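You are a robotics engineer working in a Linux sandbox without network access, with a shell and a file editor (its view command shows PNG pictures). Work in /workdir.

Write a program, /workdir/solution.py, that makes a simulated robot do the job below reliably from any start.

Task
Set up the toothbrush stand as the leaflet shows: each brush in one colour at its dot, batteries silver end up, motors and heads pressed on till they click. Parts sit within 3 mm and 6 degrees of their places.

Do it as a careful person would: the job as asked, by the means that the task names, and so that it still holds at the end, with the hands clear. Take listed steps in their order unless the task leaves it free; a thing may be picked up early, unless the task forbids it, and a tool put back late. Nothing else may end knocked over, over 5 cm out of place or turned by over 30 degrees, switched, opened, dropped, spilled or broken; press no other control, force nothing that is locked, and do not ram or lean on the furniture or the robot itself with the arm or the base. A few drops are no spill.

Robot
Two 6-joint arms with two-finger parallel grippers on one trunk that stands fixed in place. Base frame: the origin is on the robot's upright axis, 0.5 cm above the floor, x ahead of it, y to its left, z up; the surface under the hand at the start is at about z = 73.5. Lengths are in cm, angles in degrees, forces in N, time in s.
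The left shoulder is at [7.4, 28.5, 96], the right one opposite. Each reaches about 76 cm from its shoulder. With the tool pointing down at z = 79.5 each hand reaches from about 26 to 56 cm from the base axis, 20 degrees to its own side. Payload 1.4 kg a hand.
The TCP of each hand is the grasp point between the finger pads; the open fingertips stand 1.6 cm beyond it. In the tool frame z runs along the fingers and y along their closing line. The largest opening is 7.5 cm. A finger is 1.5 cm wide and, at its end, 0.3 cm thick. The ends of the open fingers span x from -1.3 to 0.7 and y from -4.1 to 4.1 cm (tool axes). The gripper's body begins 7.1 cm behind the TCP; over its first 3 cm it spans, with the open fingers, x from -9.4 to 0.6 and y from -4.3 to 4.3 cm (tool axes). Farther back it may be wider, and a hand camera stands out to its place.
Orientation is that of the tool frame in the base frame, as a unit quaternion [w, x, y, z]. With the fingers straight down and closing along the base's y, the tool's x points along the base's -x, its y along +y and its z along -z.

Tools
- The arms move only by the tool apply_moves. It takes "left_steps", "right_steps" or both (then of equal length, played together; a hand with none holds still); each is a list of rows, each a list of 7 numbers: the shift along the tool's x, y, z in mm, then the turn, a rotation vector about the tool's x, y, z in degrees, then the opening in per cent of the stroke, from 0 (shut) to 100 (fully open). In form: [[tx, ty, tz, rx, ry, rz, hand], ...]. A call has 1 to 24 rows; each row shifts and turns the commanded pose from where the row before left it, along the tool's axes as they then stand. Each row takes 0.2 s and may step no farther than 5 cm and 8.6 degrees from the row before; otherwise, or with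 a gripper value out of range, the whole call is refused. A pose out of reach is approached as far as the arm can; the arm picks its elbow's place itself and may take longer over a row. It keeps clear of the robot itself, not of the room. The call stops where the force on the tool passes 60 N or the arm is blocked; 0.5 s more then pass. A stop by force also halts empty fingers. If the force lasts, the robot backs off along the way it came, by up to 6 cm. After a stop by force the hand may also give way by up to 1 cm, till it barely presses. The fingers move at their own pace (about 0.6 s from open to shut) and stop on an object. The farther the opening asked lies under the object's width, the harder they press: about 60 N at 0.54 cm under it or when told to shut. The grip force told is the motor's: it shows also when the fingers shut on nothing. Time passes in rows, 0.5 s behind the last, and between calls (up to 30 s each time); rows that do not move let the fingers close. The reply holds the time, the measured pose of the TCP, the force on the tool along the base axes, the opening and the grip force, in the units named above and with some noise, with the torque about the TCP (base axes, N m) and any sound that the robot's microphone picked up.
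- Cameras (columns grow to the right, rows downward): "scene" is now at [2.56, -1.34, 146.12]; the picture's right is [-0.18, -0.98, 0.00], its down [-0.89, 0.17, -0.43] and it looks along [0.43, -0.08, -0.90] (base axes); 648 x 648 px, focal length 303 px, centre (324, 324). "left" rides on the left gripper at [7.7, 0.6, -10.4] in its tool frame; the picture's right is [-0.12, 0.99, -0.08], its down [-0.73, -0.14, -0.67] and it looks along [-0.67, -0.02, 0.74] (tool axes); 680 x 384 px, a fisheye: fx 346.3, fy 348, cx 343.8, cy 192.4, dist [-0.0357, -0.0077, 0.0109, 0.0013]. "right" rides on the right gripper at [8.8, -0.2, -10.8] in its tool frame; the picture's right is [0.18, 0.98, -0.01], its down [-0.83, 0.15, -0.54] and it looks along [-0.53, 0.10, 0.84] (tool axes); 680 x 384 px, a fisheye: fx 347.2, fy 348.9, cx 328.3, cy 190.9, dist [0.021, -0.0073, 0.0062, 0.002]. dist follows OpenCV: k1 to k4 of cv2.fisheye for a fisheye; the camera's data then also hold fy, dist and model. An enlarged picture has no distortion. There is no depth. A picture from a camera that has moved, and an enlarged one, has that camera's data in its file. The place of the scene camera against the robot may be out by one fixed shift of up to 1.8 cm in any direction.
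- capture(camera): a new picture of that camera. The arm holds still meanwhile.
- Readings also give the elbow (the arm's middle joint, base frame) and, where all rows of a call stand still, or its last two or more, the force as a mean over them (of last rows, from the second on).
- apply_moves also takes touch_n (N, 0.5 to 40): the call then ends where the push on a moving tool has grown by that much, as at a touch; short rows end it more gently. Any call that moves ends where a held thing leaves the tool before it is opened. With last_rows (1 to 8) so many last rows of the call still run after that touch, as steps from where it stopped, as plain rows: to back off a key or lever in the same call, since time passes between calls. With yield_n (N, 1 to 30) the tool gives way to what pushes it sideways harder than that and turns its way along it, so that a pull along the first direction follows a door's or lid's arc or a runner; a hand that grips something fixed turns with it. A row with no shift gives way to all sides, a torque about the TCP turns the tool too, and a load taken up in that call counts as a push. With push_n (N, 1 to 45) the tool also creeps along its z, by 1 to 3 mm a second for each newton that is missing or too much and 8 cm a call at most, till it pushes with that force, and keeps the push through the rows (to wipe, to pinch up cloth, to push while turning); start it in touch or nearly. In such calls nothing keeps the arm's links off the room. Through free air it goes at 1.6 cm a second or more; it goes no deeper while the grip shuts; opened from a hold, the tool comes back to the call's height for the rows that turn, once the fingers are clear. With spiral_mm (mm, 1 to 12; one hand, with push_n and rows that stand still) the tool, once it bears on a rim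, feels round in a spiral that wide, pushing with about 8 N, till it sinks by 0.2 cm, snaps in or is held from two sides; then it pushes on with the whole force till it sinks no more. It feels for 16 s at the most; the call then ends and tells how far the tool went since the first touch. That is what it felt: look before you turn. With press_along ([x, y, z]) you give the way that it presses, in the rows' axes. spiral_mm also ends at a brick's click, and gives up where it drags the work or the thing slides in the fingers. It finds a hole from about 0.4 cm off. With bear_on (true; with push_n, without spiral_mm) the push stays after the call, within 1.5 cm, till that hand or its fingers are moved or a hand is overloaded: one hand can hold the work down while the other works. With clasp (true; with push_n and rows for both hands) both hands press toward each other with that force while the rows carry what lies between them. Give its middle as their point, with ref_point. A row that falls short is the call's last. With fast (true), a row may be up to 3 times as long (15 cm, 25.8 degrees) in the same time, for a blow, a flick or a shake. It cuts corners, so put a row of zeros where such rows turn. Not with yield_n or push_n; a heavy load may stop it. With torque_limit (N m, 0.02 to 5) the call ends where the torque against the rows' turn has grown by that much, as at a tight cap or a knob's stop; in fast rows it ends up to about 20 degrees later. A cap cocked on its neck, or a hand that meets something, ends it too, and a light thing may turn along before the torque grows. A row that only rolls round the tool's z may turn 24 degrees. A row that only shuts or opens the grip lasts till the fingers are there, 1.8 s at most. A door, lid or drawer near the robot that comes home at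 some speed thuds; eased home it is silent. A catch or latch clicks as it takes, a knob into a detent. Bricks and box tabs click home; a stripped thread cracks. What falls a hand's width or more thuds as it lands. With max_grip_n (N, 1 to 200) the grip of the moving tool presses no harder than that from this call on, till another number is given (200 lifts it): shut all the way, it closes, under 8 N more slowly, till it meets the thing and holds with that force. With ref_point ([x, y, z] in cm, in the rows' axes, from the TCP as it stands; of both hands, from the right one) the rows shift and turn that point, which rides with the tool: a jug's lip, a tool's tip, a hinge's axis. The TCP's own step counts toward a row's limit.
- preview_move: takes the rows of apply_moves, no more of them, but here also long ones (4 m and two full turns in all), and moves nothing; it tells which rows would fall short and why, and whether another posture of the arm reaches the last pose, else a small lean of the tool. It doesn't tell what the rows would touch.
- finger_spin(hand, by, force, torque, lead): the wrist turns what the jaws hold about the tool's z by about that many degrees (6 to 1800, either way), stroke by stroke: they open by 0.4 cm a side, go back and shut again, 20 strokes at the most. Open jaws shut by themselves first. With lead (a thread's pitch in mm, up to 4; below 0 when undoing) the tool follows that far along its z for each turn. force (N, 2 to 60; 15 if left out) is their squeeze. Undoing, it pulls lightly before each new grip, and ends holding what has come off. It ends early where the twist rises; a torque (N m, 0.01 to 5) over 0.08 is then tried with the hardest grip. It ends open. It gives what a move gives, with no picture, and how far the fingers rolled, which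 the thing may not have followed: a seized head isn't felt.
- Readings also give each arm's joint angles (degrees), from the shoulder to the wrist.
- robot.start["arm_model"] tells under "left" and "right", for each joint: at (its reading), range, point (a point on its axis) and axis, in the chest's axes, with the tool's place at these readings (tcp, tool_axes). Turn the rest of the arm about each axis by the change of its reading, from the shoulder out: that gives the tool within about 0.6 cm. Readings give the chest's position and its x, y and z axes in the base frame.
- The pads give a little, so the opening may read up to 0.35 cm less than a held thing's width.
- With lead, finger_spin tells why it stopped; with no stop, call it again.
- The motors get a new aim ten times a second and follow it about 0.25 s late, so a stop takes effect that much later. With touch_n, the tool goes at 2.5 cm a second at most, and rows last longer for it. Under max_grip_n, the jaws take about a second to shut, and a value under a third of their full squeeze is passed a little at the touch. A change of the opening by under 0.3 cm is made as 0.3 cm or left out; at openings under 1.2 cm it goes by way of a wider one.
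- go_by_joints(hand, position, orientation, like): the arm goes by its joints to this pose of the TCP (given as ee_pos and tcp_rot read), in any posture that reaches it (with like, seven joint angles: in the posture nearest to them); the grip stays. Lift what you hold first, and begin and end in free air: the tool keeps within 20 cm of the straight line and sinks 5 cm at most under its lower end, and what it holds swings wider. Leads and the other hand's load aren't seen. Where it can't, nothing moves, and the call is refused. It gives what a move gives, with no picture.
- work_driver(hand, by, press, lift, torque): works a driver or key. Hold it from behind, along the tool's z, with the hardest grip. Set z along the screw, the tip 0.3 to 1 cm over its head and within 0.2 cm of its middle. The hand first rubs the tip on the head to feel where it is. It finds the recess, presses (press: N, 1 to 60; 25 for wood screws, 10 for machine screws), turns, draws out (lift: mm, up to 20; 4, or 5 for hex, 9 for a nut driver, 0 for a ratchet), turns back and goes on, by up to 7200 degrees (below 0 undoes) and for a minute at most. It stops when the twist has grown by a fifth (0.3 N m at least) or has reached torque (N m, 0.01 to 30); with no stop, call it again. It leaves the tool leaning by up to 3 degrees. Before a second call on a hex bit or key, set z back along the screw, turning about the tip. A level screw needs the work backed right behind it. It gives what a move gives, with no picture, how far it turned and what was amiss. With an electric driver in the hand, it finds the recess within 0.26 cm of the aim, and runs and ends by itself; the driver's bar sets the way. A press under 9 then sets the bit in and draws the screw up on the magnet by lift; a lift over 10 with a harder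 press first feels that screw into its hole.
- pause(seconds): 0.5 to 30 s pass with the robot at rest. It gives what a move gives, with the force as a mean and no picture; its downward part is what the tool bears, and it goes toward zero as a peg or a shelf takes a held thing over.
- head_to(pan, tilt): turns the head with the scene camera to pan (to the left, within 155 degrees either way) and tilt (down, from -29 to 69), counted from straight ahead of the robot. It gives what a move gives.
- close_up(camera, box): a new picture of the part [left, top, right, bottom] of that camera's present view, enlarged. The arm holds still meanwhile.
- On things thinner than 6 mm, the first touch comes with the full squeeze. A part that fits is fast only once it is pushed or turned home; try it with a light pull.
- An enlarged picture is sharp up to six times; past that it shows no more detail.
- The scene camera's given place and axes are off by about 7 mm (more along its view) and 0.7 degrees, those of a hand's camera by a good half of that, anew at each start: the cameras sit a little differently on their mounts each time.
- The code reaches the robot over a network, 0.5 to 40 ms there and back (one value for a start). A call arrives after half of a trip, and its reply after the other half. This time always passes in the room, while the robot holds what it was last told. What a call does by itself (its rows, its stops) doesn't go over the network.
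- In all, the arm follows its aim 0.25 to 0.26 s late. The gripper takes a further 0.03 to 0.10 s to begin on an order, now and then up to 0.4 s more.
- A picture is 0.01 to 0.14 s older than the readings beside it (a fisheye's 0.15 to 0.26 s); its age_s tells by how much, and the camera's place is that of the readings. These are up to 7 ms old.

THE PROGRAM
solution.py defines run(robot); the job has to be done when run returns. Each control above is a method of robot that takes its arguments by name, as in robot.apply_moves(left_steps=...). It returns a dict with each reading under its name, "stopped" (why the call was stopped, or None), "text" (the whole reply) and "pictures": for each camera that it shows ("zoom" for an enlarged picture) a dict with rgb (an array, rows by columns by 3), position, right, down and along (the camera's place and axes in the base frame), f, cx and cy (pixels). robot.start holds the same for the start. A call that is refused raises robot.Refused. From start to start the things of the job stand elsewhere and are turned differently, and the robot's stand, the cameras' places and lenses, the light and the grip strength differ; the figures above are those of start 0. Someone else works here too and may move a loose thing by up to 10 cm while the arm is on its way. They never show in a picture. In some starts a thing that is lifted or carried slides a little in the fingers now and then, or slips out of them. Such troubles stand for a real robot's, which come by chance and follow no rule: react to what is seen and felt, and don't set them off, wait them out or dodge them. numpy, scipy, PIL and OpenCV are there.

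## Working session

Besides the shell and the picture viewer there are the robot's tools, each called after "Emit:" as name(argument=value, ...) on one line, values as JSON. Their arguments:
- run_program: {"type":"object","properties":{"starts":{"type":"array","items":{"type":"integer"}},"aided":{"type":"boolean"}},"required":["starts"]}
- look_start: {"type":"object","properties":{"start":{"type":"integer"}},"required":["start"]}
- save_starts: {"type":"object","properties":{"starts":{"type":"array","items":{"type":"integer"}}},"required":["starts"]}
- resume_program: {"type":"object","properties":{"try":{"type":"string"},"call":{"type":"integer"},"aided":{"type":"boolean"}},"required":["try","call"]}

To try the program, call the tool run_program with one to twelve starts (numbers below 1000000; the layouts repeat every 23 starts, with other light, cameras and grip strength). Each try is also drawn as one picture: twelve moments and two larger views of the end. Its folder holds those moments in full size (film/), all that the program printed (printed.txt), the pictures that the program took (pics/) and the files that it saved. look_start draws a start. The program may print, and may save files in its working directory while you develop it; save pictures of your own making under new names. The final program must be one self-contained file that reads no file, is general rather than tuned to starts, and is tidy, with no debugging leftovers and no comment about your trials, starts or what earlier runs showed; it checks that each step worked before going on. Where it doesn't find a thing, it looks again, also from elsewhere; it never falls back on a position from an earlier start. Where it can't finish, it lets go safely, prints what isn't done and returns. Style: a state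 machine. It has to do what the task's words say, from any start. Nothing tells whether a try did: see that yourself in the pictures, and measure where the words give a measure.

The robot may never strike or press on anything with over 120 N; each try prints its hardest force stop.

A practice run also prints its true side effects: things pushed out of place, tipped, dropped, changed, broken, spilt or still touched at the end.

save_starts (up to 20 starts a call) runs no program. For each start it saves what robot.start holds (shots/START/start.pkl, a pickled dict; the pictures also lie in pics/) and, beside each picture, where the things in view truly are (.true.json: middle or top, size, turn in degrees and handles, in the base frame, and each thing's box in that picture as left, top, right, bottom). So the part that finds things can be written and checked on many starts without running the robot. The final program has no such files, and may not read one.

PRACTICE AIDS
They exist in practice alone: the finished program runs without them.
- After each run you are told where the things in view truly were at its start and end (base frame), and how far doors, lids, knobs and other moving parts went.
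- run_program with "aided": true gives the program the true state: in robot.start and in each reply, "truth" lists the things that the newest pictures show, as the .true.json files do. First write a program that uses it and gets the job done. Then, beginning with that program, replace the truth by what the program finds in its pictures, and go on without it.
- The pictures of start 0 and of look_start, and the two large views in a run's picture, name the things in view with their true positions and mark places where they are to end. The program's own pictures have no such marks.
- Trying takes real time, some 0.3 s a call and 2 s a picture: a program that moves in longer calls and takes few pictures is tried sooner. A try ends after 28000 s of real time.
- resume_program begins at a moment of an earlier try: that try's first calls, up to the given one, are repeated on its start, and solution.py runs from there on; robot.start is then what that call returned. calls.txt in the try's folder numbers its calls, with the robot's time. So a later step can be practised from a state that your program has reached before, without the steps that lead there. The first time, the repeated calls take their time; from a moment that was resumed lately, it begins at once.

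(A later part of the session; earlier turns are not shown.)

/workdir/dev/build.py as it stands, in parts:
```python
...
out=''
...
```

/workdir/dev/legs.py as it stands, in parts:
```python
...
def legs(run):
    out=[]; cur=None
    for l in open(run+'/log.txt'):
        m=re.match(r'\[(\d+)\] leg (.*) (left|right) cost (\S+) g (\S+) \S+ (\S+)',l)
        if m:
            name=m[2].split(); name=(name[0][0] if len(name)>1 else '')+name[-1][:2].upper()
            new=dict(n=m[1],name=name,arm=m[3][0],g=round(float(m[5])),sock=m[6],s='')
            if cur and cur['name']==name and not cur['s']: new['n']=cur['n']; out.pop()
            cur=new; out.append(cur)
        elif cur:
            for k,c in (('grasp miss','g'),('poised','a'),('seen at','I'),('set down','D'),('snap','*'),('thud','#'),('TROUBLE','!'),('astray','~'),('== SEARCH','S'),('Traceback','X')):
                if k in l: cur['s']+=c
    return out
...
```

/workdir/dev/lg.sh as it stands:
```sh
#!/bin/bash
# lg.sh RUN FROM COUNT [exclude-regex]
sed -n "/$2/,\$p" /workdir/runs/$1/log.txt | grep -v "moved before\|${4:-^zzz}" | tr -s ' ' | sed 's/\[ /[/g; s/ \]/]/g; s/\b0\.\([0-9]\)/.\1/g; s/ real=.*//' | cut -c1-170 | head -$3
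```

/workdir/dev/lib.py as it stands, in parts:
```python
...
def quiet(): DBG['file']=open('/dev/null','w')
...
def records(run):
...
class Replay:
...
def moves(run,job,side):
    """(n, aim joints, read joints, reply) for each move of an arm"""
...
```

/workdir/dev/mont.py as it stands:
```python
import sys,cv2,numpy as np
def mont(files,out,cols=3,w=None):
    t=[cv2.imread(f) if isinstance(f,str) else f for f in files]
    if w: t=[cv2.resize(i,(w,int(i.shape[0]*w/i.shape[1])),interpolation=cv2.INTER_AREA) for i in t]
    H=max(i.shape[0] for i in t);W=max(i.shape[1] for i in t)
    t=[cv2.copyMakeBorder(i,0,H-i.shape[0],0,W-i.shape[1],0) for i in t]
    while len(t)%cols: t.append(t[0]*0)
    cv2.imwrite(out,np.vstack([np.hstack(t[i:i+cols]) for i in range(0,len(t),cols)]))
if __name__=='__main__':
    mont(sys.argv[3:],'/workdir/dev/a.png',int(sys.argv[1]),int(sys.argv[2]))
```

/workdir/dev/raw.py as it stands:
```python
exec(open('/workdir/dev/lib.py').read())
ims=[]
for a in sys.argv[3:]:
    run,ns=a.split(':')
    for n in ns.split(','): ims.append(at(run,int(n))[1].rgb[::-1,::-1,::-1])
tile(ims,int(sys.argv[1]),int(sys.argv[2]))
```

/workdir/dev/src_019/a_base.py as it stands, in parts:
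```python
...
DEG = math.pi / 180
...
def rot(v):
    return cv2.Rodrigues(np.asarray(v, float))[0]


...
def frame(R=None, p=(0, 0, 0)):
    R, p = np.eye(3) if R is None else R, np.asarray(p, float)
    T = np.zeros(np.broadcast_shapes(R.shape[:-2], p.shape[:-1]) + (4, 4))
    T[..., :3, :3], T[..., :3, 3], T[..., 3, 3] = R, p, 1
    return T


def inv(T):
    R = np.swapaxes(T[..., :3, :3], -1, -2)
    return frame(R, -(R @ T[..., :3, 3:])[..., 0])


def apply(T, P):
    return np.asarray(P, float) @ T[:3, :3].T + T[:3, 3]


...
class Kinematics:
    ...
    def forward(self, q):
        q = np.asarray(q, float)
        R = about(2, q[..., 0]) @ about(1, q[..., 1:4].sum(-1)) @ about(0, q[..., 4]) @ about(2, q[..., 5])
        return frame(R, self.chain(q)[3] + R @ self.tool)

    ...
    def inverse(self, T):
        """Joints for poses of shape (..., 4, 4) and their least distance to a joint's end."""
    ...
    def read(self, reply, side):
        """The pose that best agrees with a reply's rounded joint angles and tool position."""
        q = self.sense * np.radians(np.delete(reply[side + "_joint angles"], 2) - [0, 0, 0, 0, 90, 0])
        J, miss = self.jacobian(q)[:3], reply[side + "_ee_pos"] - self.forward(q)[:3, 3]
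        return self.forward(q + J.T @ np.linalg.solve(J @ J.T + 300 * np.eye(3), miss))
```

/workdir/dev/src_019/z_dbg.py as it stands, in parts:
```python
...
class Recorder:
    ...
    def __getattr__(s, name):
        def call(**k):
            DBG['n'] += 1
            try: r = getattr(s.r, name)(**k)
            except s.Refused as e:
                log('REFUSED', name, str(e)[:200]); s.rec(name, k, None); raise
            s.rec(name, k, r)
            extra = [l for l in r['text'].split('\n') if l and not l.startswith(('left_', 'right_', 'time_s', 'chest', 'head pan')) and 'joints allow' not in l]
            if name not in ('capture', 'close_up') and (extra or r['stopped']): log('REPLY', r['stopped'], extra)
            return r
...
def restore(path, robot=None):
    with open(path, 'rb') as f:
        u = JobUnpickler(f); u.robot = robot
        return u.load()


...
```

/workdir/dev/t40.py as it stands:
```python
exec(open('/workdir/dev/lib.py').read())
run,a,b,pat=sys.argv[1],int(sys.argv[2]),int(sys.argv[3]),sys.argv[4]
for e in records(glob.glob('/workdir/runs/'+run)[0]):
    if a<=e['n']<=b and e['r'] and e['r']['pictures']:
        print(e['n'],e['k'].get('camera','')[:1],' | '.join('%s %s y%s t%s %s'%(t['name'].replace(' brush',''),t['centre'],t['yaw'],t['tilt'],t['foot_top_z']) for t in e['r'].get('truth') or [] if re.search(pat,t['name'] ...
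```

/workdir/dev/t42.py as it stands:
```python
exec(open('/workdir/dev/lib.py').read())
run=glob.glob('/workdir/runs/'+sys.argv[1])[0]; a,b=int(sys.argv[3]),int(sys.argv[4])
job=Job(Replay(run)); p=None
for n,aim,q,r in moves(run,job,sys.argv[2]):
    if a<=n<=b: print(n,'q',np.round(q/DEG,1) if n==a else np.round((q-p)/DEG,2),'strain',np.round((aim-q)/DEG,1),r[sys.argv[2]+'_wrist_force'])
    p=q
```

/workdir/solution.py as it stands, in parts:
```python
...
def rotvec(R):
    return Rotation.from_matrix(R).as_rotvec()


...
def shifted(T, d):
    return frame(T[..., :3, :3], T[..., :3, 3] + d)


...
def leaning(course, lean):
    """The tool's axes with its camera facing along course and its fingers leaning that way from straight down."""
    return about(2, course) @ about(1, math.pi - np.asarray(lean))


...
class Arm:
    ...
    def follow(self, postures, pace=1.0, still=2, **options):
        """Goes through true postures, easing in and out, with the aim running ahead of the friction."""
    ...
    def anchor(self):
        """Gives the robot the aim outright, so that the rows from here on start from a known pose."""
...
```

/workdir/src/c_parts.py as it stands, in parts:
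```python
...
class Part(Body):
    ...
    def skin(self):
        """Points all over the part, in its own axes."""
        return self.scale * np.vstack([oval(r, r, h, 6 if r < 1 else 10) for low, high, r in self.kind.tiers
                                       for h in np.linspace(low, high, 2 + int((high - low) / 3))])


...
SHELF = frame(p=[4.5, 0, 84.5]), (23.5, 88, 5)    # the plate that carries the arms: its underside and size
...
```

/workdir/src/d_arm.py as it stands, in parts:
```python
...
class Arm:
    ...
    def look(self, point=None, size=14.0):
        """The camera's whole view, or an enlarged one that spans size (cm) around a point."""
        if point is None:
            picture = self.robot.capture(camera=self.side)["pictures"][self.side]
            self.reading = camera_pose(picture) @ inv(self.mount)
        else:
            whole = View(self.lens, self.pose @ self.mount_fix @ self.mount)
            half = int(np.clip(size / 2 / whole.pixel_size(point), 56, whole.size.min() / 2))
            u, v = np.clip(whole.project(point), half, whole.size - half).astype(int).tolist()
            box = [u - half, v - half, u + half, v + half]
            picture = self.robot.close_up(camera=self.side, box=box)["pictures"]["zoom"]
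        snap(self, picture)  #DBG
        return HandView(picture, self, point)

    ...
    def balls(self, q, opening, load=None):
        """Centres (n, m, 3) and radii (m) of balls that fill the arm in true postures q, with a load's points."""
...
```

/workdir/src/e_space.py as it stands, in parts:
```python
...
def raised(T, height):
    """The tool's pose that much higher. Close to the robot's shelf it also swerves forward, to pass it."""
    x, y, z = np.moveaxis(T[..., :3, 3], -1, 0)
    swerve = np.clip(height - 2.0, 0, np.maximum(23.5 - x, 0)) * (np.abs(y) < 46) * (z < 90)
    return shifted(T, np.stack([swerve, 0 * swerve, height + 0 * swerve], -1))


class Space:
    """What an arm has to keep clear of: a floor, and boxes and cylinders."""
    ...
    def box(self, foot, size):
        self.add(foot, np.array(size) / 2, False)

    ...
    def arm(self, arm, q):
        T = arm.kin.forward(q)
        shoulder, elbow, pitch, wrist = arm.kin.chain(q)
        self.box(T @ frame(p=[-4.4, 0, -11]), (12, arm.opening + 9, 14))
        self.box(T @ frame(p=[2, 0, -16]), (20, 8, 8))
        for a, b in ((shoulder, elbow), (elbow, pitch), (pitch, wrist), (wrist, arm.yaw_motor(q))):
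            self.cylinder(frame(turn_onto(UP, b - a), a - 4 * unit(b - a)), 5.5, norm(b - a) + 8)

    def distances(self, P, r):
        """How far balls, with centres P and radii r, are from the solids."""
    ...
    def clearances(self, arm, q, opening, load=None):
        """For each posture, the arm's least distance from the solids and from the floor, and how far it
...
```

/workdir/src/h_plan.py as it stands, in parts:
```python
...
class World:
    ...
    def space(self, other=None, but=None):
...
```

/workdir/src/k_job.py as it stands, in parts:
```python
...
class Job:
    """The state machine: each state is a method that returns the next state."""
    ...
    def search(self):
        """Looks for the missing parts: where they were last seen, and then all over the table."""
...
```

View /workdir/dev/a.png

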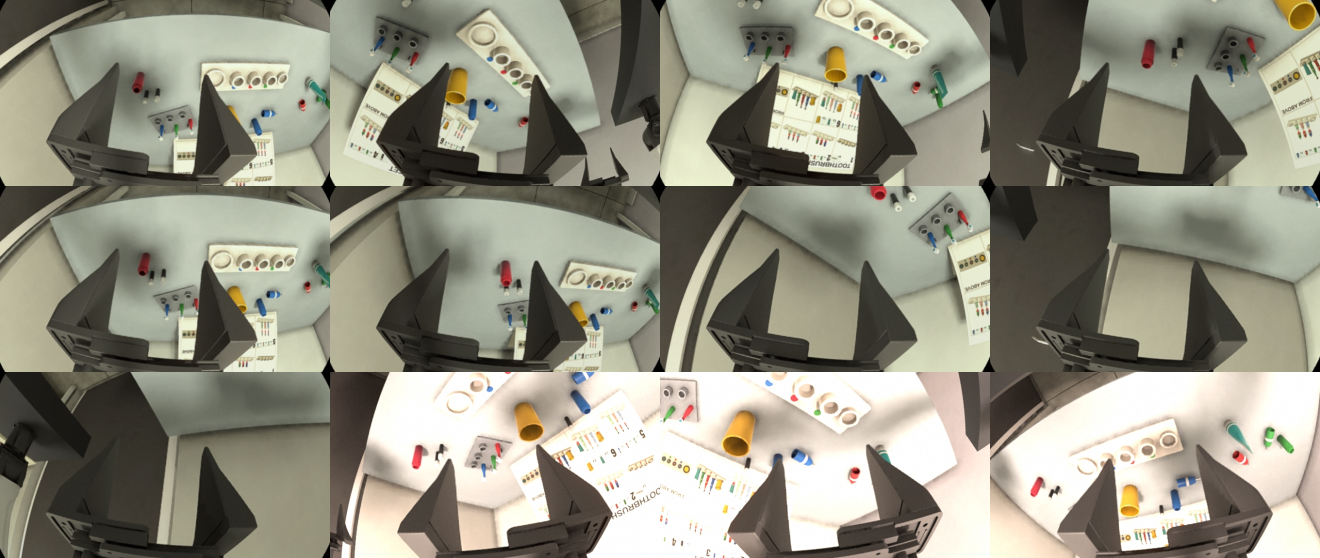

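```bash
cd /workdir && dev/lg.sh 020_start2 "^.377. leg" 75 "poise \|stand \|base \|dipped\|== "; python3 dev/t40.py 020_start2 385 470 "red brush (motor|handle)" | cut -c1-170
```

```text
[377] leg red motor left cost 17.20 g 75.00 .70 1 [37.59 6.26 80.35]
[382] loose red motor .93 .97 [-.02 .14 .06 .01 .18 -.22]
[385] loose red motor .90 .97 [-.06 .13 .06 -0. -.07 .25]
[385] grasp miss [.09 .13 .18] gap 5.77
[387] closed 2.47 2.57 60.20
[393] watch 2 1.00 .34 32.00
[395] held red motor [.93] [-.01 -.01 .02 .03 .21 -.05]
[403] held red motor [.95] [.02 .04 -.04 -.09 -.02 .11]
[403] poised [-.16 -.14] 1.00 tilt [-1.87 1.13]
[407] held red motor [.93] [.02 -.02 -.02 0. .01 .01]
[407] poised [.05 .07] .65 tilt [-1.18 .38]
[410] held red motor [.93] [.04 0. -.04 -.03 .05 .05]
[410] poised [-.05 0.] .78 tilt [-1.38 .69]
[414] held red motor [.92] [-.01 0. .01 -.03 -.08 .05]
[414] seen at [.19 -.09 -.04] False
[421] held red motor [.95] [-.02 .01 .02 .05 .01 -.1]
[421] poised [-.03 -.03] .76 tilt [-1.88 .94]
[425] held red motor [.92] [.04 -.01 -.14 -.02 -.03 .03]
[425] seen at [.03 -.09 .02] False
[438] held red motor [.94] [.04 .01 0. -.02 .12 .03]
[438] poised [.32 -.23] 1.02 tilt [-1.74 .93]
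[448] held red motor [.92] [.01 -.03 -.03 -.03 -.05 .03]
[448] poised [.45 -.21] 1.03 tilt [-1.81 .86]
[458] held red motor [.92] [-.01 0. .01 .04 .08 -.07]
[458] poised [.4 -.23] 1.02 tilt [-1.48 .81]
[468] held red motor [.92] [.03 .02 .03 -.03 -.05 .06]
[468] poised [.43 -.24] 1.02 tilt [-1.23 .81]
[478] held red motor [.94] [-.02 0. -.01 .07 .04 -.11]
[478] poised [.45 -.28] 1.02 tilt [-.8 .68]
[482] held red motor [.92] [-.05 .01 .08 -.08 .06 .15]
[482] seen at [.81 -.93 1.15] False
[492] held red motor [.93] [-0. -.02 .03 .06 .05 -.1]
[492] poised [.01 -.23] 1.10 tilt [-1.42 1.44]
[502] held red motor [.93] [.03 .01 -.09 -.06 -.03 .1]
[502] poised [.18 -.12] 1.04 tilt [-1.45 1.24]
[512] held red motor [.93] [.01 0. -.02 -0. 0. 0.]
[512] poised [.14 -.09] 1.02 tilt [-1.2 1.25]
[522] held red motor [.92] [.02 -.01 0. .04 .08 -.08]
[522] poised [.12 -.08] 1.01 tilt [-1.03 1.25]
[532] held red motor [.93] [-.03 -0. .02 .01 .02 -.01]
[532] poised [.14 -.09] 1.01 tilt [-1.01 1.21]
[536] held red motor [.93] [-.05 .02 .07 -.03 .02 .06]
[536] seen at [.47 -1.03 1.15] False
[547] held red motor [.94] [.08 -.03 -.06 .02 .08 -.03]
[547] poised [.18 -.48] 1.04 tilt [-2.32 .81]
[557] held red motor [.93] [.01 -.01 -.03 -.01 -.02 .02]
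[557] poised [.22 -.47] 1.04 tilt [-2.32 .78]
[567] held red motor [.93] [-.01 .01 -.01 .02 .07 -.03]
[567] poised [.24 -.48] 1.04 tilt [-2.03 .69]
[577] held red motor [.92] [-.01 .02 0. .02 .04 -.03]
[577] poised [.26 -.5] 1.03 tilt [-1.67 .59]
[587] held red motor [.94] [-.01 -.01 -0. -0. -.06 .01]
[587] poised [.31 -.57] 1.03 tilt [-.81 .5]
[591] held red motor [.92] [-.02 -.01 .05 -.03 .09 .06]
[591] seen at [.83 -1.18 1.16] False
[600] held red motor [.93] [-.03 .02 .05 0. -.07 -0.]
[600] poised [-.02 -.17] 1.11 tilt [-1.89 1.26]
[610] held red motor [.93] [.05 -.03 -.11 .01 .1 -.01]
[610] poised [.18 -.1] 1.02 tilt [-1.01 .75]
[620] held red motor [.93] [-.02 .03 -.01 .01 .02 -.01]
[620] poised [.18 -.11] 1.01 tilt [-.3 .66]
[630] held red motor [.92] [.04 -.01 -.01 0. .1 -.01]
[630] poised [.22 -.14] .98 tilt [.74 .44]
[640] held red motor [.91] [-.05 .01 -.02 -.02 -.04 .04]
[640] poised [.25 -.16] .97 tilt [1.44 .27]
[644] held red motor [.92] [.01 -0. .08 .01 .13 -.01]
[644] seen at [.73 -1.2 1.15] False
[655] held red motor [.92] [0. -.01 -.01 .04 .02 -.08]
[655] poised [.3 -.34] 1.03 tilt [-1.63 .28]
[665] held red motor [.91] [.03 -.01 -.03 -.03 -.02 .05]
[665] poised [.36 -.41] 1.02 tilt [-1.6 .17]
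[675] held red motor [.92] [-.02 0. -.02 .03 .02 -.06]
[675] poised [.37 -.41] 1.03 tilt [-1.57 .11]
[685] held red motor [.93] [.04 .01 -.03 .01 .08 -.02]
[685] poised [.39 -.45] 1.03 tilt [-1.46 .02]
385 l red handle [38.1, 5.9, 78.0] y85.0 t0 [74.6, 81.5] | red motor [47.1, 24.4, 74.3] y-3.0 t90 [73.1, 75.6]
391 l red handle [38.1, 5.9, 78.0] y85.0 t0 [74.6, 81.5] | red motor [37.8, 6.1, 87.3] y98.0 t1 [83.8, 90.7]
393 r red handle [38.1, 5.9, 78.0] y85.0 t0 [74.6, 81.5] | red motor [37.8, 6.1, 87.3] y98.0 t1 [83.8, 90.7]
394 l red handle [38.1, 5.9, 78.0] y85.0 t0 [74.6, 81.5] | red motor [37.8, 6.1, 87.3] y98.0 t1 [83.8, 90.7]
395 r red handle [38.1, 5.9, 78.0] y85.0 t0 [74.6, 81.5] | red motor [37.8, 6.1, 87.3] y98.0 t1 [83.8, 90.7]
402 l red handle [38.1, 6.0, 78.0] y85.0 t0 [74.6, 81.5] | red motor [38.2, 5.8, 85.9] y97.0 t2 [82.4, 89.4]
403 r red handle [38.1, 6.0, 78.0] y85.0 t0 [74.6, 81.5] | red motor [38.2, 5.8, 85.9] y97.0 t2 [82.4, 89.4]
406 l red handle [38.1, 6.0, 78.0] y85.0 t0 [74.6, 81.5] | red motor [38.3, 5.9, 85.5] y98.0 t1 [82.1, 89.0]
407 r red handle [38.1, 6.0, 78.0] y85.0 t0 [74.6, 81.5] | red motor [38.3, 5.9, 85.5] y98.0 t1 [82.1, 89.0]
409 l red handle [38.1, 6.0, 78.0] y85.0 t0 [74.6, 81.5] | red motor [38.2, 5.9, 85.7] y98.0 t2 [82.2, 89.2]
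410 r red handle [38.1, 6.0, 78.0] y85.0 t0 [74.6, 81.5] | red motor [38.2, 5.9, 85.7] y98.0 t2 [82.2, 89.2]
413 l red handle [38.2, 5.9, 78.1] y85.0 t2 [74.5, 81.6] | red motor [38.1, 5.8, 84.9] y98.0 t2 [81.4, 88.4]
414 r red handle [38.2, 5.9, 78.1] y85.0 t2 [74.5, 81.6] | red motor [38.1, 5.8, 84.9] y98.0 t2 [81.4, 88.4]
420 l red handle [38.1, 6.0, 78.0] y85.0 t0 [74.6, 81.5] | red motor [38.2, 5.8, 85.7] y98.0 t2 [82.2, 89.2]
421 r red handle [38.1, 6.0, 78.0] y85.0 t0 [74.6, 81.5] | red motor [38.2, 5.8, 85.7] y98.0 t2 [82.2, 89.2]
424 l red handle [38.1, 5.9, 78.0] y84.0 t2 [74.6, 81.5] | red motor [38.0, 5.7, 85.0] y98.0 t2 [81.5, 88.5]
425 r red handle [38.1, 5.9, 78.0] y84.0 t2 [74.6, 81.5] | red motor [38.0, 5.7, 85.0] y97.0 t2 [81.5, 88.5]
437 l red handle [38.1, 6.0, 78.0] y85.0 t0 [74.6, 81.5] | red motor [38.6, 5.6, 86.0] y98.0 t2 [82.5, 89.5]
438 r red handle [38.1, 6.0, 78.0] y85.0 t0 [74.6, 81.5] | red motor [38.6, 5.6, 86.0] y98.0 t2 [82.5, 89.5]
447 l red handle [38.1, 5.9, 78.0] y85.0 t0 [74.6, 81.5] | red motor [38.8, 5.6, 86.0] y98.0 t2 [82.5, 89.5]
448 r red handle [38.1, 5.9, 78.0] y85.0 t0 [74.6, 81.5] | red motor [38.8, 5.6, 86.0] y98.0 t2 [82.5, 89.5]
457 l red handle [38.1, 5.9, 78.0] y85.0 t0 [74.6, 81.5] | red motor [38.7, 5.6, 86.0] y98.0 t2 [82.5, 89.5]
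458 r red handle [38.1, 5.9, 78.0] y85.0 t0 [74.6, 81.5] | red motor [38.7, 5.6, 86.0] y98.0 t2 [82.5, 89.5]
467 l red handle [38.1, 5.9, 78.0] y85.0 t0 [74.6, 81.5] | red motor [38.8, 5.5, 86.0] y98.0 t2 [82.5, 89.5]
468 r red handle [38.1, 5.9, 78.0] y85.0 t0 [74.6, 81.5] | red motor [38.8, 5.5, 86.0] y98.0 t2 [82.5, 89.5]
```

```bash
cd /workdir && dev/lg.sh 020_start10 "^.638. leg" 48 "poise \|stand \|base \|dipped"; grep -A1 REPLY runs/020_start10/log.txt | grep -v "heard\|^--" | grep "REPLY" | cut -c1-300 | head -4
```

```text
[638] leg green head right cost 2.09 g 25.00 .30 2 [39.74 3.85 85.87]
[638] == APPROACH green head t=901
[642] loose green head .82 .98 [-.12 .02 .21 .52 -.3 -110.83]
[642] == CHOOSE green head t=910
[642] leg green head right cost 1.85 g 20.00 .30 2 [39.74 3.85 85.87]
[642] == APPROACH green head t=910
[644] loose green head .78 .99 [-.11 .15 .14 .12 .01 .38]
[644] == GRASP green head t=913
[648] loose green head .79 .99 [.09 -.16 .01 .1 -.1 -.2]
[648] grasp miss [.1 -.06 .09] gap 4.44
[650] creep 0 [.05 -.01 -.02 -.31 .18 0.] [-.03 -.12 -.35 .47 -.26 -.02]
[650] closed 1.21 1.24 57.30
[651] == CARRY green head t=922
[656] watch 2 1.00 .93 32.00
[658] held green head [.95] [-.15 .36 .09 -3.48 .52 .7]
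[658] == ALIGN green head t=933
[666] held green head [.95] [-.03 -.02 -.01 .07 -.05 .4]
[666] poised [-.18 .12] .82 tilt [.02 -1.05]
[670] held green head [.97] [-.01 .01 0. -.23 -.07 .07]
[670] poised [-.01 -.03] .82 tilt [-.18 -.73]
[670] == INSERT green head t=944
[674] held green head [.96] [-.02 -.02 -.02 .21 -.59 .08]
[674] seen at [-0. .04 -.29] False
[674] sunk [-0. .04 1.22] tilt [.64 -.35] [-5.3 -4.6 1.7]
[674] == PRESS green head t=947
[675] press 4 [0. .03 -.1 -.04 .05 .02] [.7 -.3 7.6] 1.19
[676] press 8 [-.04 .05 -.29 -.21 .12 -.01] [.5 -.4 11.5] 1.19
[677] press 12 [-.18 -.11 -.92 -.78 .68 .07] [-.3 -.8 11.6] 1.19
[678] press 16 [-.21 -.18 -.99 -.91 .8 .03] [-.6 .5 17.3] 1.19
[679] press 20 [-.36 -.3 -1.19 -1.25 1.04 .07] [1.2 .1 21.1] 1.19
[680] press 24 [-.42 -.38 -1.34 -1.43 1.22 .06] [1.7 .4 25.5] 1.19
[681] press 28 [-.46 -.5 -1.9 -1.9 1.68 0.] [-1.7 -1.1 25.7] 1.19
[682] press 32 [-.5 -.54 -1.97 -2.07 1.74 .01] [.8 .8 30.1] 1.19
[683] REPLY None ['right hand out of reach, approached as far as the arm can: row 1 (row 1: the arm would meet the other arm; short by .8 cm and 2.0 degrees)']
[683] astray [-.12 11.4 7.46 7.59 1.73 .64] [.07 1.95 1.39 2.2 .13 .32] [.5 1.3 29.1]
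[683] TROUBLE the arm fell short
[683] == RECOVER green head t=958
[686] == CHOOSE green head t=962
[686] leg green head right cost 2.70 g 20.23 .30 2 [39.74 3.85 85.87]
[686] == CARRY green head t=962
[689] watch 2 1.00 .93 32.00
[691] held green head [.98] [.06 -.02 -.05 .15 .78 -.33]
[691] == ALIGN green head t=965
[699] held green head [.99] [-.03 .02 0. -.08 .13 .18]
[699] poised [-.15 .07] 1.45 tilt [-.44 -1.57]
[709] held green head [.97] [.04 .01 -.01 -.01 .55 -.03]
[709] poised [.04 -.1] 1.34 tilt [-.97 -.63]
[714] held green head [.98] [-.03 .03 -.02 -.4 -.65 -.19]
[683] REPLY None ['right hand out of reach, approached as far as the arm can: row 1 (row 1: the arm would meet the other arm; short by 0.8 cm and 2.0 degrees)']
[730] REPLY None ['right hand out of reach, approached as far as the arm can: row 2 (row 2: the arm would meet the other arm; short by 0.7 cm and 1.0 degrees)']
```

```bash
cd /workdir && python3 dev/raw.py 4 330 020_start2:391,393,481,482; python3 dev/t42.py 020_start2 left 410 446 | cut -c1-150;  python3 dev/t42.py 020_start2 left 479 484 | cut -c1-150
```

```text
411 q [-0.06  1.94  0.12 -1.43  0.07 -0.16] strain [ 0.1  1.5 -0.5  1.4  0.1  0.3] [-2.7, 1.7, 5.2]
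412 q [-0.11  0.51  0.01 -1.14  0.31  0.12] strain [ 0.1  2.  -0.4  1.2 -0.1  0.1] [-2.8, 0.9, 7.0]
415 q [ 0.06 -1.28 -0.07  0.09  0.08 -0.02] strain [-0.  -1.5 -0.3 -0.1  0.2  0.1] [1.5, -0.5, -3.5]
416 q [ 0.04 -0.91 -0.15  0.36  0.16  0.22] strain [-0.  -1.3 -0.2 -0.3 -0.  -0.1] [1.8, -1.2, -3.6]
417 q [-0.32 -0.    0.7   2.3  -1.66 -0.96] strain [-0.5 -1.5  0.2  0.8 -0.5 -0.3] [2.6, 0.1, -4.2]
418 q [ 0.12  0.07  0.02 -1.02  0.17  0.02] strain [-0.1 -0.1 -0.3 -0.2  0.1  0.1] [-0.7, 0.3, -0.4]
419 q [ 0.02  0.06 -0.11 -1.05  0.76  0.18] strain [-0.  -0.1 -0.2 -0.2 -0.   0.1] [-1.3, 0.0, 0.5]
422 q [ 0.    1.8   0.13 -1.38  0.02 -0.12] strain [-0.   1.6 -0.3  1.1 -0.   0.2] [-2.8, 1.8, 6.3]
423 q [ 0.08  0.7  -0.04 -1.36  0.81 -0.02] strain [-0.1  2.1 -0.3  1.2 -0.6  0.1] [-2.9, 2.0, 7.8]
426 q [ 0.03 -1.37 -0.1   0.52  0.11  0.27] strain [-0.1 -1.5 -0.2 -0.7 -0.  -0.1] [0.2, -1.0, -4.7]
427 q [-0.06 -0.85 -0.07 -0.02  0.04 -0.08] strain [ 0.  -1.3 -0.2 -0.4  0.   0. ] [0.9, -1.2, -4.2]
428 q [-0.4  -0.71 -1.06  3.35 -1.49 -0.04] strain [-0.4 -1.1 -0.8  1.5 -1.   0. ] [-1.0, 0.5, -2.5]
429 q [ 0.07  0.14  0.08 -0.18 -0.12 -0.02] strain [-0.1 -0.1 -0.3  1.1 -1.   0.1] [-1.6, 0.5, 0.8]
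430 q [ 0.06  0.07  0.04 -0.2   0.02 -0.13] strain [-0.1 -0.  -0.4  1.3 -0.8  0.2] [-0.4, 0.4, 1.0]
431 q [ 0.04 -0.15 -0.09  0.53 -0.    0.15] strain [-0.   0.2 -0.3  0.8 -0.6  0. ] [-0.5, 0.2, 2.7]
432 q [ 0.08  0.02 -0.03  0.08  0.07  0.08] strain [-0.1  0.1 -0.2  0.8 -0.5 -0. ] [-0.4, -0.3, 1.8]
433 q [ 0.01 -0.05  0.05  0.01  0.01  0.01] strain [ 0.   0.2 -0.3  0.8 -0.2 -0. ] [-1.8, 0.5, 1.6]
434 q [ 0.07  0.11 -0.19  0.22  0.26 -0.02] strain [-0.   0.1 -0.1  0.6 -0.4 -0. ] [-0.5, -0.8, 1.0]
435 q [-0.07 -0.02  0.08 -0.13 -0.07 -0.07] strain [ 0.1  0.1 -0.3  1.  -0.3  0.1] [-0.5, -0.3, 1.5]
436 q [-0.06  0.03  0.04 -0.12 -0.06 -0.06] strain [ 0.1  0.1 -0.3  1.1 -0.4  0.1] [-1.8, 0.3, 1.8]
439 q [-0.06  0.19 -0.07 -0.23  0.01 -0.06] strain [ 0.1 -0.1 -0.3  1.3 -0.5  0.2] [-0.4, 0.2, 1.0]
440 q [-0.01 -0.03  0.03 -0.08 -0.19 -0.02] strain [-0.  -0.1 -0.3  1.4 -0.7  0.2] [-0.6, 0.5, 2.1]
441 q [-0.01 -0.17 -0.17  0.65  0.04  0.29] strain [ 0.   0.2 -0.2  0.7 -0.7 -0.1] [-0.8, -0.1, 1.6]
442 q [ 0.01  0.07  0.   -0.2  -0.02 -0.18] strain [-0.   0.  -0.2  1.  -0.7  0.1] [-0.8, 0.3, 0.9]
443 q [ 0.01 -0.   -0.06  0.15 -0.05  0.01] strain [-0.   0.  -0.2  0.8 -0.7  0.1] [-1.2, 0.7, 2.2]
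444 q [ 0.03 -0.03 -0.07  0.12  0.03  0.03] strain [-0.   0.1 -0.2  0.9 -0.6  0. ] [-2.5, 0.7, 1.4]
445 q [-0.04  0.    0.02 -0.05 -0.04 -0.04] strain [ 0.1  0.1 -0.2  1.  -0.4  0.1] [-1.9, -0.2, 0.4]
446 q [ 0.02  0.03 -0.02  0.01  0.02  0.02] strain [ 0.   0.  -0.2  0.9 -0.5  0.1] [-0.7, -0.5, 1.0]
479 q [-16.1  27.3 142.2 -53.4  63.9  24.2] strain [ 0.   2.2 -0.1  2.7 -1.6  0.1] [-4.0, 2.2, 8.5]
480 q [ 0.26  2.36 -0.44 -4.34  3.   -0.3 ] strain [-0.2  2.5  0.1  4.1 -2.8  0.3] [-3.4, 3.9, 10.9]
483 q [-0.35 -3.66  1.64  4.55 -4.26  0.44] strain [-0.6 -1.3  1.3  1.9 -1.9  0.7] [2.6, 0.3, -0.4]
484 q [ 0.13  0.01 -0.14  0.3   0.13 -0.06] strain [-0.1 -0.  -0.1  1.  -0.2  0.1] [-0.1, 0.4, 1.3]
```

View /workdir/dev/a.png

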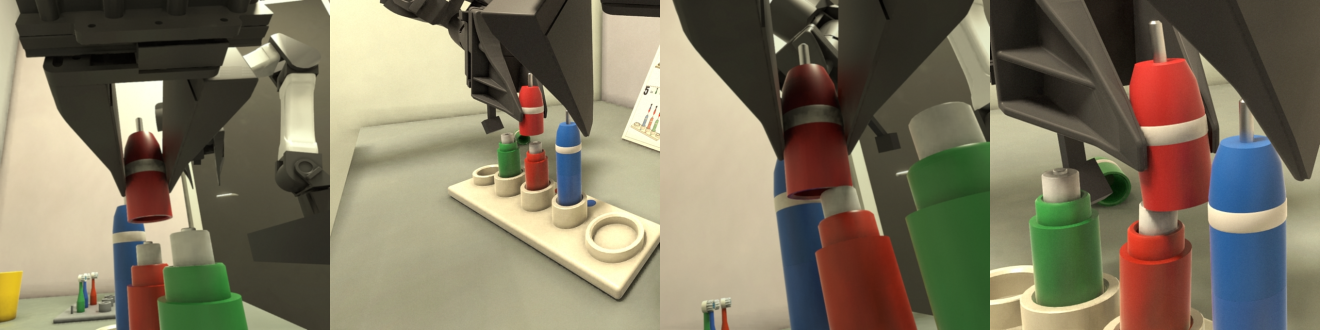

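```bash
cd /workdir && dev/lg.sh 020_start7 "^.541. leg" 16 "== "; python3 dev/t42.py 020_start7 left 548 556 | cut -c1-130; echo; dev/lg.sh 020_start8 "^.62. leg" 18 "== "; echo;  dev/lg.sh 020_start1 "^.529. leg" 22 "== \|stand "; echo; dev/lg.sh 020_start4 "^.886. leg" 10; python3 dev/t42.py 020_start4 left 891 899 | cut -c1-130
```

```text
[541] leg blue motor left cost 15.51 g -45.00 1.10 None [32. 36. 74.51]
[542] REPLY None ['the left forearm leant on something, up to 9 N', 'stops so far: 5']
[543] REPLY None ['stops so far: 5']
[544] loose blue motor .89 .97 [-.02 -.2 .11 -.39 -.18 -.09]
[545] REPLY None ['stops so far: 5']
[546] REPLY None ['stops so far: 5']
[547] REPLY None ['stops so far: 5']
[548] REPLY None ['stops so far: 5']
[549] REPLY None ['stops so far: 5']
[550] REPLY None ['stops so far: 5']
[551] REPLY None ['stops so far: 5']
[552] REPLY None ['stops so far: 5']
[553] REPLY None ['stops so far: 5']
[553] poise 7 [3, 4] [-.26 -.16] .47 fold 70.76
[554] REPLY None ['stops so far: 5']
[554] dipped [-.08 .01 .42] 2.59
548 q [ 43.8  54.3  84.7  76.9  36.  110.8] strain [ 0.3  0.2 -0.3 -0.8 -0.1  0.1] [0.4, -1.5, 0.4]
549 q [ 0.    0.03 -0.05  0.03 -0.    0.  ] strain [ 0.3  0.2 -0.2 -0.8  0.2  0.1] [1.2, 1.7, 0.4]
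550 q [-0.01  0.01 -0.03  0.01  0.01 -0.01] strain [ 0.3  0.2 -0.2 -0.8  0.1  0.1] [0.8, 0.6, 1.4]
551 q [-0.01 -0.    0.03 -0.03  0.01 -0.01] strain [ 0.3  0.2 -0.3 -0.7 -0.1  0.1] [-0.2, -0.3, 1.8]
552 q [ 0.01  0.01 -0.03  0.02 -0.01  0.01] strain [ 0.3  0.2 -0.2 -0.8 -0.1  0.1] [0.5, 0.8, 2.2]
553 q [ 0.01 -0.01  0.03 -0.01 -0.01  0.01] strain [ 0.3  0.2 -0.3 -0.8 -0.1  0.1] [-0.4, -0.9, 1.9]
554 q [-0.02  0.21 -0.16  0.2  -0.07  0.05] strain [ 0.3  2.5 -0.1 -0.4  0.   0. ] [-0.2, -0.8, 4.6]
555 q [ 0.22  0.4  -0.26  0.35  0.76 -0.11] strain [ 0.1  2.9  0.2 -0.7 -0.8  0.1] [-2.6, -1.5, 7.5]

[62] leg blue handle left cost 1.38 g 15.00 .70 0 [37.27 2.74 75.82]
[64] loose blue handle .91 .94 [.79 .16 -.01 .12 -.51 -.16]
[66] poise 1 [3, 4] [-.06 -.05] .73 fold 46.32
[67] dipped [.12 -.15 .63] 1.96
[68] dipped [-.15 -.01 -.35] 1.53
[69] loose blue handle .91 .93 [.04 .18 .02 -.17 -.11 -3.7]
[69] grasp miss [-.19 .26 -.33] gap 5.74
[70] poise 1 [3, 4] [-.04 -.03] -.40 fold 46.36
[71] dipped [-.18 .02 -.45] -1.09
[72] dipped [-.16 .04 -.43] -1.59
[73] loose blue handle .92 .95 [.13 -.01 .1 .01 -.12 .9]
[73] grasp miss [-.41 .05 -.44] gap 5.74
[75] poise 2 [3, 4] [.03 -.02] -.64 fold 46.38
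[76] dipped [-.17 .02 -.52] -1.34
[77] dipped [-.15 .03 -.5] -1.93
[78] loose blue handle .91 .94 [-.13 .02 .06 -.01 .1 -.77]
[78] grasp miss [-.17 0. -.54] gap 5.74
[79] poise 1 [3, 4] [.1 -.03] -.70 fold 46.37

[529] leg green motor right cost 1.64 g 20.00 1.10 2 [48.96 -4.25 82.01]
[535] poise 1 [3, 4] [.01 -.02] -.91 fold 50.22
[536] dipped [-.09 -.19 -.91] -1.69
[537] dipped [-.02 -.18 -.75] -2.69
[538] base [-.01 -.01 .01] 357 386
[538] grasp miss [-.23 .01 -.76] gap 3.66
[539] poise 1 [3, 4] [.06 .02] -.57 fold 50.12
[540] dipped [.02 -0. -.45] -1.32
[541] dipped [.04 -.03 -.43] -1.83
[542] base [-.01 -.01 .02] 347 380
[542] grasp miss [-.2 -.03 -.34] gap 3.66
[543] poise 1 [3, 4] [-.04 .04] -.51 fold 50.10
[544] dipped [-.08 -.03 -.41] -1.25
[545] dipped [-.06 -.05 -.39] -1.73
[546] base [-.01 -.01 .02] 349 382
[546] grasp miss [-.22 -.02 -.35] gap 3.66
[548] closed 1.69 .46 58.10
[548] TROUBLE the fingers didn't get the green motor
[552] leg green motor right cost 2.11 g 25.00 1.10 2 [48.96 -4.25 82.01]
[557] poise 2 [3, 4] [-.06 -.07] -1.46 fold 52.69
[558] dipped [-.26 -.25 -1.31] -2.34
[559] dipped [-.04 -.13 .1] -2.23

[886] leg beaker left cost 1.00 g 10.00 .30 3 [33.47 23.51 74.76]
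[886] == APPROACH beaker t=1292
[890] loose beaker .97 .91 [.02 .02 .19 -.57 -1.13 1.64]
[890] == GRASP beaker t=1302
[899] astray [-.17 -3.57 10.61 -4.64 .17 -.17] [-.17 -3.57 10.61 -4.64 .17 -.17] [-3.3 4.8 -1.4]
[899] TROUBLE the arm fell short
[899] == FINISH beaker t=1313
891 q [-53.6  52.3  64.   49.6  -4.6 -28.6] strain [-1.   0.8  3.7 -1.9 -0.4 -0.7] [1.6, 0.3, 2.1]
892 q [ 0.39 -0.02 -3.03  2.29  1.1   0.16] strain [-0.5 -0.3  3.1 -1.4  0.2 -0.3] [-2.9, 3.9, -0.6]
893 q [ 0.12 -0.13 -2.87  2.04  0.41  0.  ] strain [-0.3 -0.3  3.1 -1.3  0.  -0.1] [-3.8, 5.6, -0.6]
894 q [ 0.03 -0.12 -3.57  2.53 -0.08 -0.02] strain [-0.2 -0.2  3.6 -1.5  0.1 -0. ] [-4.4, 6.0, -0.4]
895 q [-0.02  0.08 -4.63  2.81 -0.13  0.01] strain [-0.1 -0.3  4.6 -1.8  0.2 -0. ] [-3.5, 4.0, 0.5]
896 q [ 0.07  0.52 -5.17  3.08  0.05  0.05] strain [-0.2 -0.8  5.3 -2.2  0.2 -0.1] [-0.3, 0.8, 0.6]
897 q [ 0.06  1.   -5.93  3.36  0.04  0.03] strain [-0.2 -1.4  6.1 -2.5  0.2 -0.1] [-5.2, 5.5, -0.9]
898 q [ 0.02  0.99 -6.24  3.26 -0.01  0.04] strain [-0.2 -1.4  6.5 -2.4  0.2 -0.2] [-5.7, 6.8, -2.3]
899 q [  0.04   3.49 -10.98   5.82  -0.06  -0.06] strain [-0.2 -3.8 11.2 -4.9  0.2 -0.1] [-3.3, 4.8, -1.4]
```

```bash
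cd /workdir && cat > /tmp/q.py <<'E'
exec(open('/workdir/dev/lib.py').read())
quiet()
# body keep-out
for s,n in ((0,218),(4,156),(4,162),(4,168),(4,607)):
    run='/workdir/runs/020_start%d'%s
    job=restore(run+'/ck/ck_%d.pkl'%n); arm=job.leg.arm
    j0=Job(Replay(run)); M={m[0]:m for m in moves(run,j0,arm.side)}; prev=max(k for k in M if k<n)
    e=[e for e in records(run) if e['n']==n][0]; row=int(re.search(r'row (\d+)',e['r']['text']).group(1))
    pj=restore(run+'/ck/ck_%d.pkl'%max(int(f.split('_')[-1][:-4]) for f in glob.glob(run+'/ck/ck_*') if int(f.split('_')[-1][:-4])<n))
    aim=arm.kin.forward(M[prev][1]); out=[]
    sp=Space(0); sp.solids=[]; sp.box(*SHELF)
    for i,r in enumerate(e['k'][arm.side+'_steps']):
        aim=aim@frame(rot(np.radians(r[3:6])),np.array(r[:3])/10)
        c,rr=arm.balls(arm.kin.inverse(aim)[0][None],arm.opening); d=sp.distances(c[0],rr+5)+5
        if abs(i+1-row)<3: out.append('%d:%.1f/%d%s'%(i+1,d.min(),len(d)-d.argmin(),c[0,d.argmin()].round(1) if i+1==row else ''))
    print(s,n,row,len(e['k'][arm.side+'_steps']),*out)
job=restore('/workdir/runs/020_start7/ck/ck_913.pkl'); arm=job.leg.arm; sp=job.world.space(arm.other); load=apply(arm.hold,arm.held.skin())
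for T in (arm.pose,raised(job.leg.goal@inv(arm.hold),4.4)):
    q,room=arm.kin.inverse(raised(T,np.arange(0,17)*1.5)); print(room/DEG); print(sp.clearances(arm,q,arm.opening,load)[0])
E
python3 /tmp/q.py; python3 dev/t40.py 020_start7 425 460 "stand|blue brush handle" | cut -c1-150;  dev/lg.sh 020_start7 "^.446. leg" 16
```

```text
0 218 6 13 4:3.1/71 5:2.6/53 6:2.0/43[ 19.1 -20.5  83.6] 7:2.0/43 8:2.2/33
4 156 6 13 4:3.0/63 5:2.6/43 6:2.3/43[18.7 30.9 82.4] 7:2.2/8 8:1.5/8
4 162 6 13 4:2.7/64 5:2.4/54 6:2.0/44[18.7 40.8 83. ] 7:2.1/34 8:1.9/8
4 168 6 13 4:2.4/53 5:1.6/43 6:0.9/33[18.4 30.4 84.5] 7:0.5/33 8:0.5/22
4 607 23 24 21:-0.0/8 22:-0.1/8 23:-0.2/8[18.2 15.6 86.2] 24:-0.2/8
[ 24.72  23.95  23.07  22.08  20.96  19.69  18.25  16.6   12.88   8.4    3.1   -4.57 -11.62 -12.94 -14.22 -15.45 -19.91]
[-0.14 -0.34  0.01  0.06  0.12  0.87  2.05  3.39  3.5   3.5   3.5   3.5   3.5   3.5   3.5   3.5   3.5 ]
[43.89 43.02 42.09 41.09 40.02 38.88 37.67 35.22 31.81 28.39 24.95 21.47 17.93 14.29 10.53  6.59  2.38]
[1.87 2.02 2.02 2.13 2.17 2.5  2.54 2.5  2.75 3.   3.5  3.5  3.5  3.5  3.5  3.5  3.5 ]
425 l toothbrush stand [30.5, 5.4, 76.6] y-85.0 t0 [74.6, 78.6] | blue handle [30.4, 9.8, 79.5] y-59.0 t0 [76.1, 83.0]
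426 r toothbrush stand [30.5, 5.4, 76.6] y-85.0 t0 [74.6, 78.6] | blue handle [30.4, 9.8, 79.5] y-59.0 t0 [76.1, 83.0]
428 l toothbrush stand [30.5, 5.4, 76.6] y-85.0 t0 [74.6, 78.6] | blue handle [30.4, 9.8, 79.5] y-59.0 t0 [76.1, 83.0]
429 r toothbrush stand [30.5, 5.4, 76.6] y-85.0 t0 [74.6, 78.6] | blue handle [30.4, 9.8, 79.5] y-59.0 t0 [76.1, 83.0]
445 l toothbrush stand [30.5, 5.4, 76.6] y-85.0 t0 [74.6, 78.6] | blue handle [30.4, 9.8, 79.5] y-59.0 t0 [76.1, 83.0]
446 r toothbrush stand [30.5, 5.4, 76.6] y-85.0 t0 [74.6, 78.6] | blue handle [30.4, 9.8, 79.5] y-59.0 t0 [76.1, 83.0]
450 l toothbrush stand [30.5, 5.4, 76.6] y-85.0 t0 [74.6, 78.6] | blue handle [30.4, 9.8, 79.5] y-59.0 t0 [76.1, 83.0]
455 l toothbrush stand [30.6, 5.4, 76.6] y-85.0 t0 [74.6, 78.6] | blue handle [30.6, 9.8, 79.5] y-60.0 t0 [76.1, 83.0]
[446] leg green motor left cost 12.90 g 55.00 1.10 None [42. 38. 74.51]
[446] == APPROACH green motor t=661
[447] REPLY None ['stops so far: 2']
[448] REPLY None ['stops so far: 2']
[449] REPLY None ['stops so far: 2']
[450] loose green motor .90 .93 [.08 -.17 .12 .37 -.3 -.94]
[450] == GRASP green motor t=676
[451] REPLY None ['stops so far: 2']
[452] REPLY None ['stops so far: 2']
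[452] poise 1 [3, 4] [-.11 .05] .52 fold 134.02
[453] REPLY None ['stops so far: 2']
[453] dipped [.08 -.03 .3] 2.20
[454] REPLY None ['stops so far: 2']
[454] dipped [.09 -.08 .29] 2.73
[455] loose green motor .86 .97 [.01 -.11 .11 -.29 .23 .02]
[455] grasp miss [-.15 -.08 .08] gap 4.96
```

```bash
cd /workdir && cat > /tmp/q.py <<'E'
exec(open('/workdir/dev/lib.py').read())
for e in records('/workdir/runs/020_start4'):
    if 884<=e['n']<=892: print(e['n'],e['name'],[ (k,len(v)) for k,v in e['k'].items() if 'steps' in k], e['k'].get('hand',''),[l[:260] for l in e['r']['text'].split('\n') if l and not l.startswith(('left_', 'right_', 'time_s', 'chest', 'head pan'))] if e['r'] and e['name']!='close_up' else '')
import collections
C=collections.Counter()
for s in range(12):
  for e in records('/workdir/runs/020_start%d'%s):
    if e['r'] and e['name'] not in('close_up','capture','start'):
        for l in e['r']['text'].split('\n'):
            if l and not l.startswith(('left_', 'right_', 'time_s', 'chest', 'head pan')): C[re.sub(r'[\d.]+(, [\d.]+)*','N',re.sub('left|right','S',l))[:170]]+=1
for k,v in C.most_common(): print(v,k)
E
python3 /tmp/q.py; python3 dev/t42.py 020_start4 left 850 891 | cut -c1-130; grep -c "anchor refused" runs/020*/log.txt | tr '\n' ' '; grep -h REFUSED runs/020*/log.txt | cut -c1-200 | head -5
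```

```text
884 apply_moves [('right_steps', 10)]  ["right joints allow a turn about the tool's z of: [150.0, -90.0]"]
885 close_up []  
886 close_up []  
887 apply_moves [('right_steps', 16)]  ["right joints allow a turn about the tool's z of: [220.0, -30.0]"]
888 go_by_joints [] right []
889 apply_moves [('left_steps', 22)]  ["left joints allow a turn about the tool's z of: [150.0, -90.0]"]
890 close_up []  
891 apply_moves [('left_steps', 11)]  ["left joints allow a turn about the tool's z of: [150.0, -90.0]"]
892 apply_moves [('left_steps', 2)]  ["left joints allow a turn about the tool's z of: [150.0, -90.0]"]
6140 S joints allow a turn about the tool's z of: [N, -N]
468 stops so far: N
61 heard: snap
42 S joints allow a turn about the tool's z of: [N]
12 the S forearm leant on something, up to N N
5 S hand out of reach, approached as far as the arm can: row N (row N: the arm would meet the robot's body; short by N cm and N degrees)
4 stopped in row N (S hand): the arm was blocked; the commanded pose is now the measured one
2 stopped in row N (S hand): the held thing S the tool; the commanded pose is now the measured one
2 S hand out of reach, approached as far as the arm can: row N (row N: the arm would meet the other arm; short by N cm and N degrees)
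1 S hand out of reach, approached as far as the arm can: row N (row N: the arm can't take that pose from this posture; short by N cm and N degrees)
1 stopped in row N (S hand): the arm was blocked (forearm on something outside); the commanded pose is now the measured one
863 q [-26.63  74.15 -68.84   2.2   24.04  15.95] strain [-0.4 -0.1  5.2 -2.6  0.6  0.8] [0.6, 0.3, 2.4]
889 q [ -32.07   -2.88   -2.61  -10.85  -41.45 -124.59] strain [-1.  -3.5  5.2 -2.7 -0.5 -0.9] [5.9, -7.0, 1.8]
891 q [ -0.63  -1.93  15.53 -16.84  -1.05  -2.31] strain [-1.   0.8  3.7 -1.9 -0.4 -0.7] [1.6, 0.3, 2.1]
runs/020_start0/log.txt:0 runs/020_start1/log.txt:0 runs/020_start10/log.txt:0 runs/020_start11/log.txt:0 runs/020_start2/log.txt:0 runs/020_start3/log.txt:0 runs/020_start4/log.txt:0 runs/020_start5/log.txt:0 runs/020_start6/log.txt:0 runs/020_start7/log.txt:0 runs/020_start8/log.txt:0 runs/020_start9/log.txt:0 
```

```bash
cd /workdir && cat dev/build.py && cat > dev/e5.py <<'E'
def debug_run(robot):
    job=Job(robot); out=[]; rng=np.random.default_rng(0)
    for arm in job.arms: arm.follow([arm.rest]); arm.anchor()
    arm=job.arms[0]
    def rows(Ts,hand):
        aim=arm.aim; R=[]
        for T in Ts:
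            s=inv(aim)@T; R.append([*(s[:3,3]*10),*(rotvec(s[:3,:3])/DEG),hand]); aim=T
        return np.array(R,float).tolist()
    while len(out)<420:
        R=leaning(rng.uniform(-180,180)*DEG,rng.uniform(-50,65)*DEG); y=rng.uniform(-5,42); z=rng.uniform(75,92); hand=rng.choice([20,50,80])
        A=frame(R,[36,y,z]); B=frame(R,[14,y,z])
        xs=np.arange(36,13.9,-.5); q,room=arm.kin.inverse(np.array([frame(R,[x,y,z]) for x in xs]))
        sp=Space(0); sp.solids=[]; sp.box(*SHELF)
        d=sp.clearances(arm,q,hand*.075)[0]
        k=np.argmax(d<0)
        if not k or d[0]<3.4 or room[:k+1].min()<3*DEG or np.abs(q[:k+1,0]).max()>125*DEG: continue
        B=frame(R,[xs[k]-2,y,z])
        q0=arm.kin.inverse(arm.aim)[0]
        way=[arm.kin.forward(q0+s*(arm.kin.inverse(shifted(A,[4,0,6]))[0]-q0)) for s in (.25,.5,.75,1)]
        try: r=robot.preview_move(left_steps=rows(way+[A,B],hand))
        except robot.Refused as e: continue
        out.append((B,hand,r['text']))
    pickle.dump(out,open('out.pkl','wb'))
    for o in out[:3]: print(o[2][:400])
E
cp solution.py /tmp/sol_020.py; rm -rf dev/src_020; cp -r src dev/src_020; python3 dev/build.py dev/e5.py
```

```text
import sys,glob,re
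final='final' in sys.argv
out=''
for f in sorted(glob.glob('/workdir/src/*.py')):
    if final and 'z_dbg' in f: continue
    for l in open(f):
        if final and l.rstrip().endswith('#DBG'): continue
        out+=l
for a in sys.argv[1:]:
    if a.endswith('.py'): out+='\n\n'+open(a).read()
open('/workdir/solution.py','w').write(out); compile(out,'solution.py','exec'); print(len(out.split('\n')),'lines')
2637 lines
```

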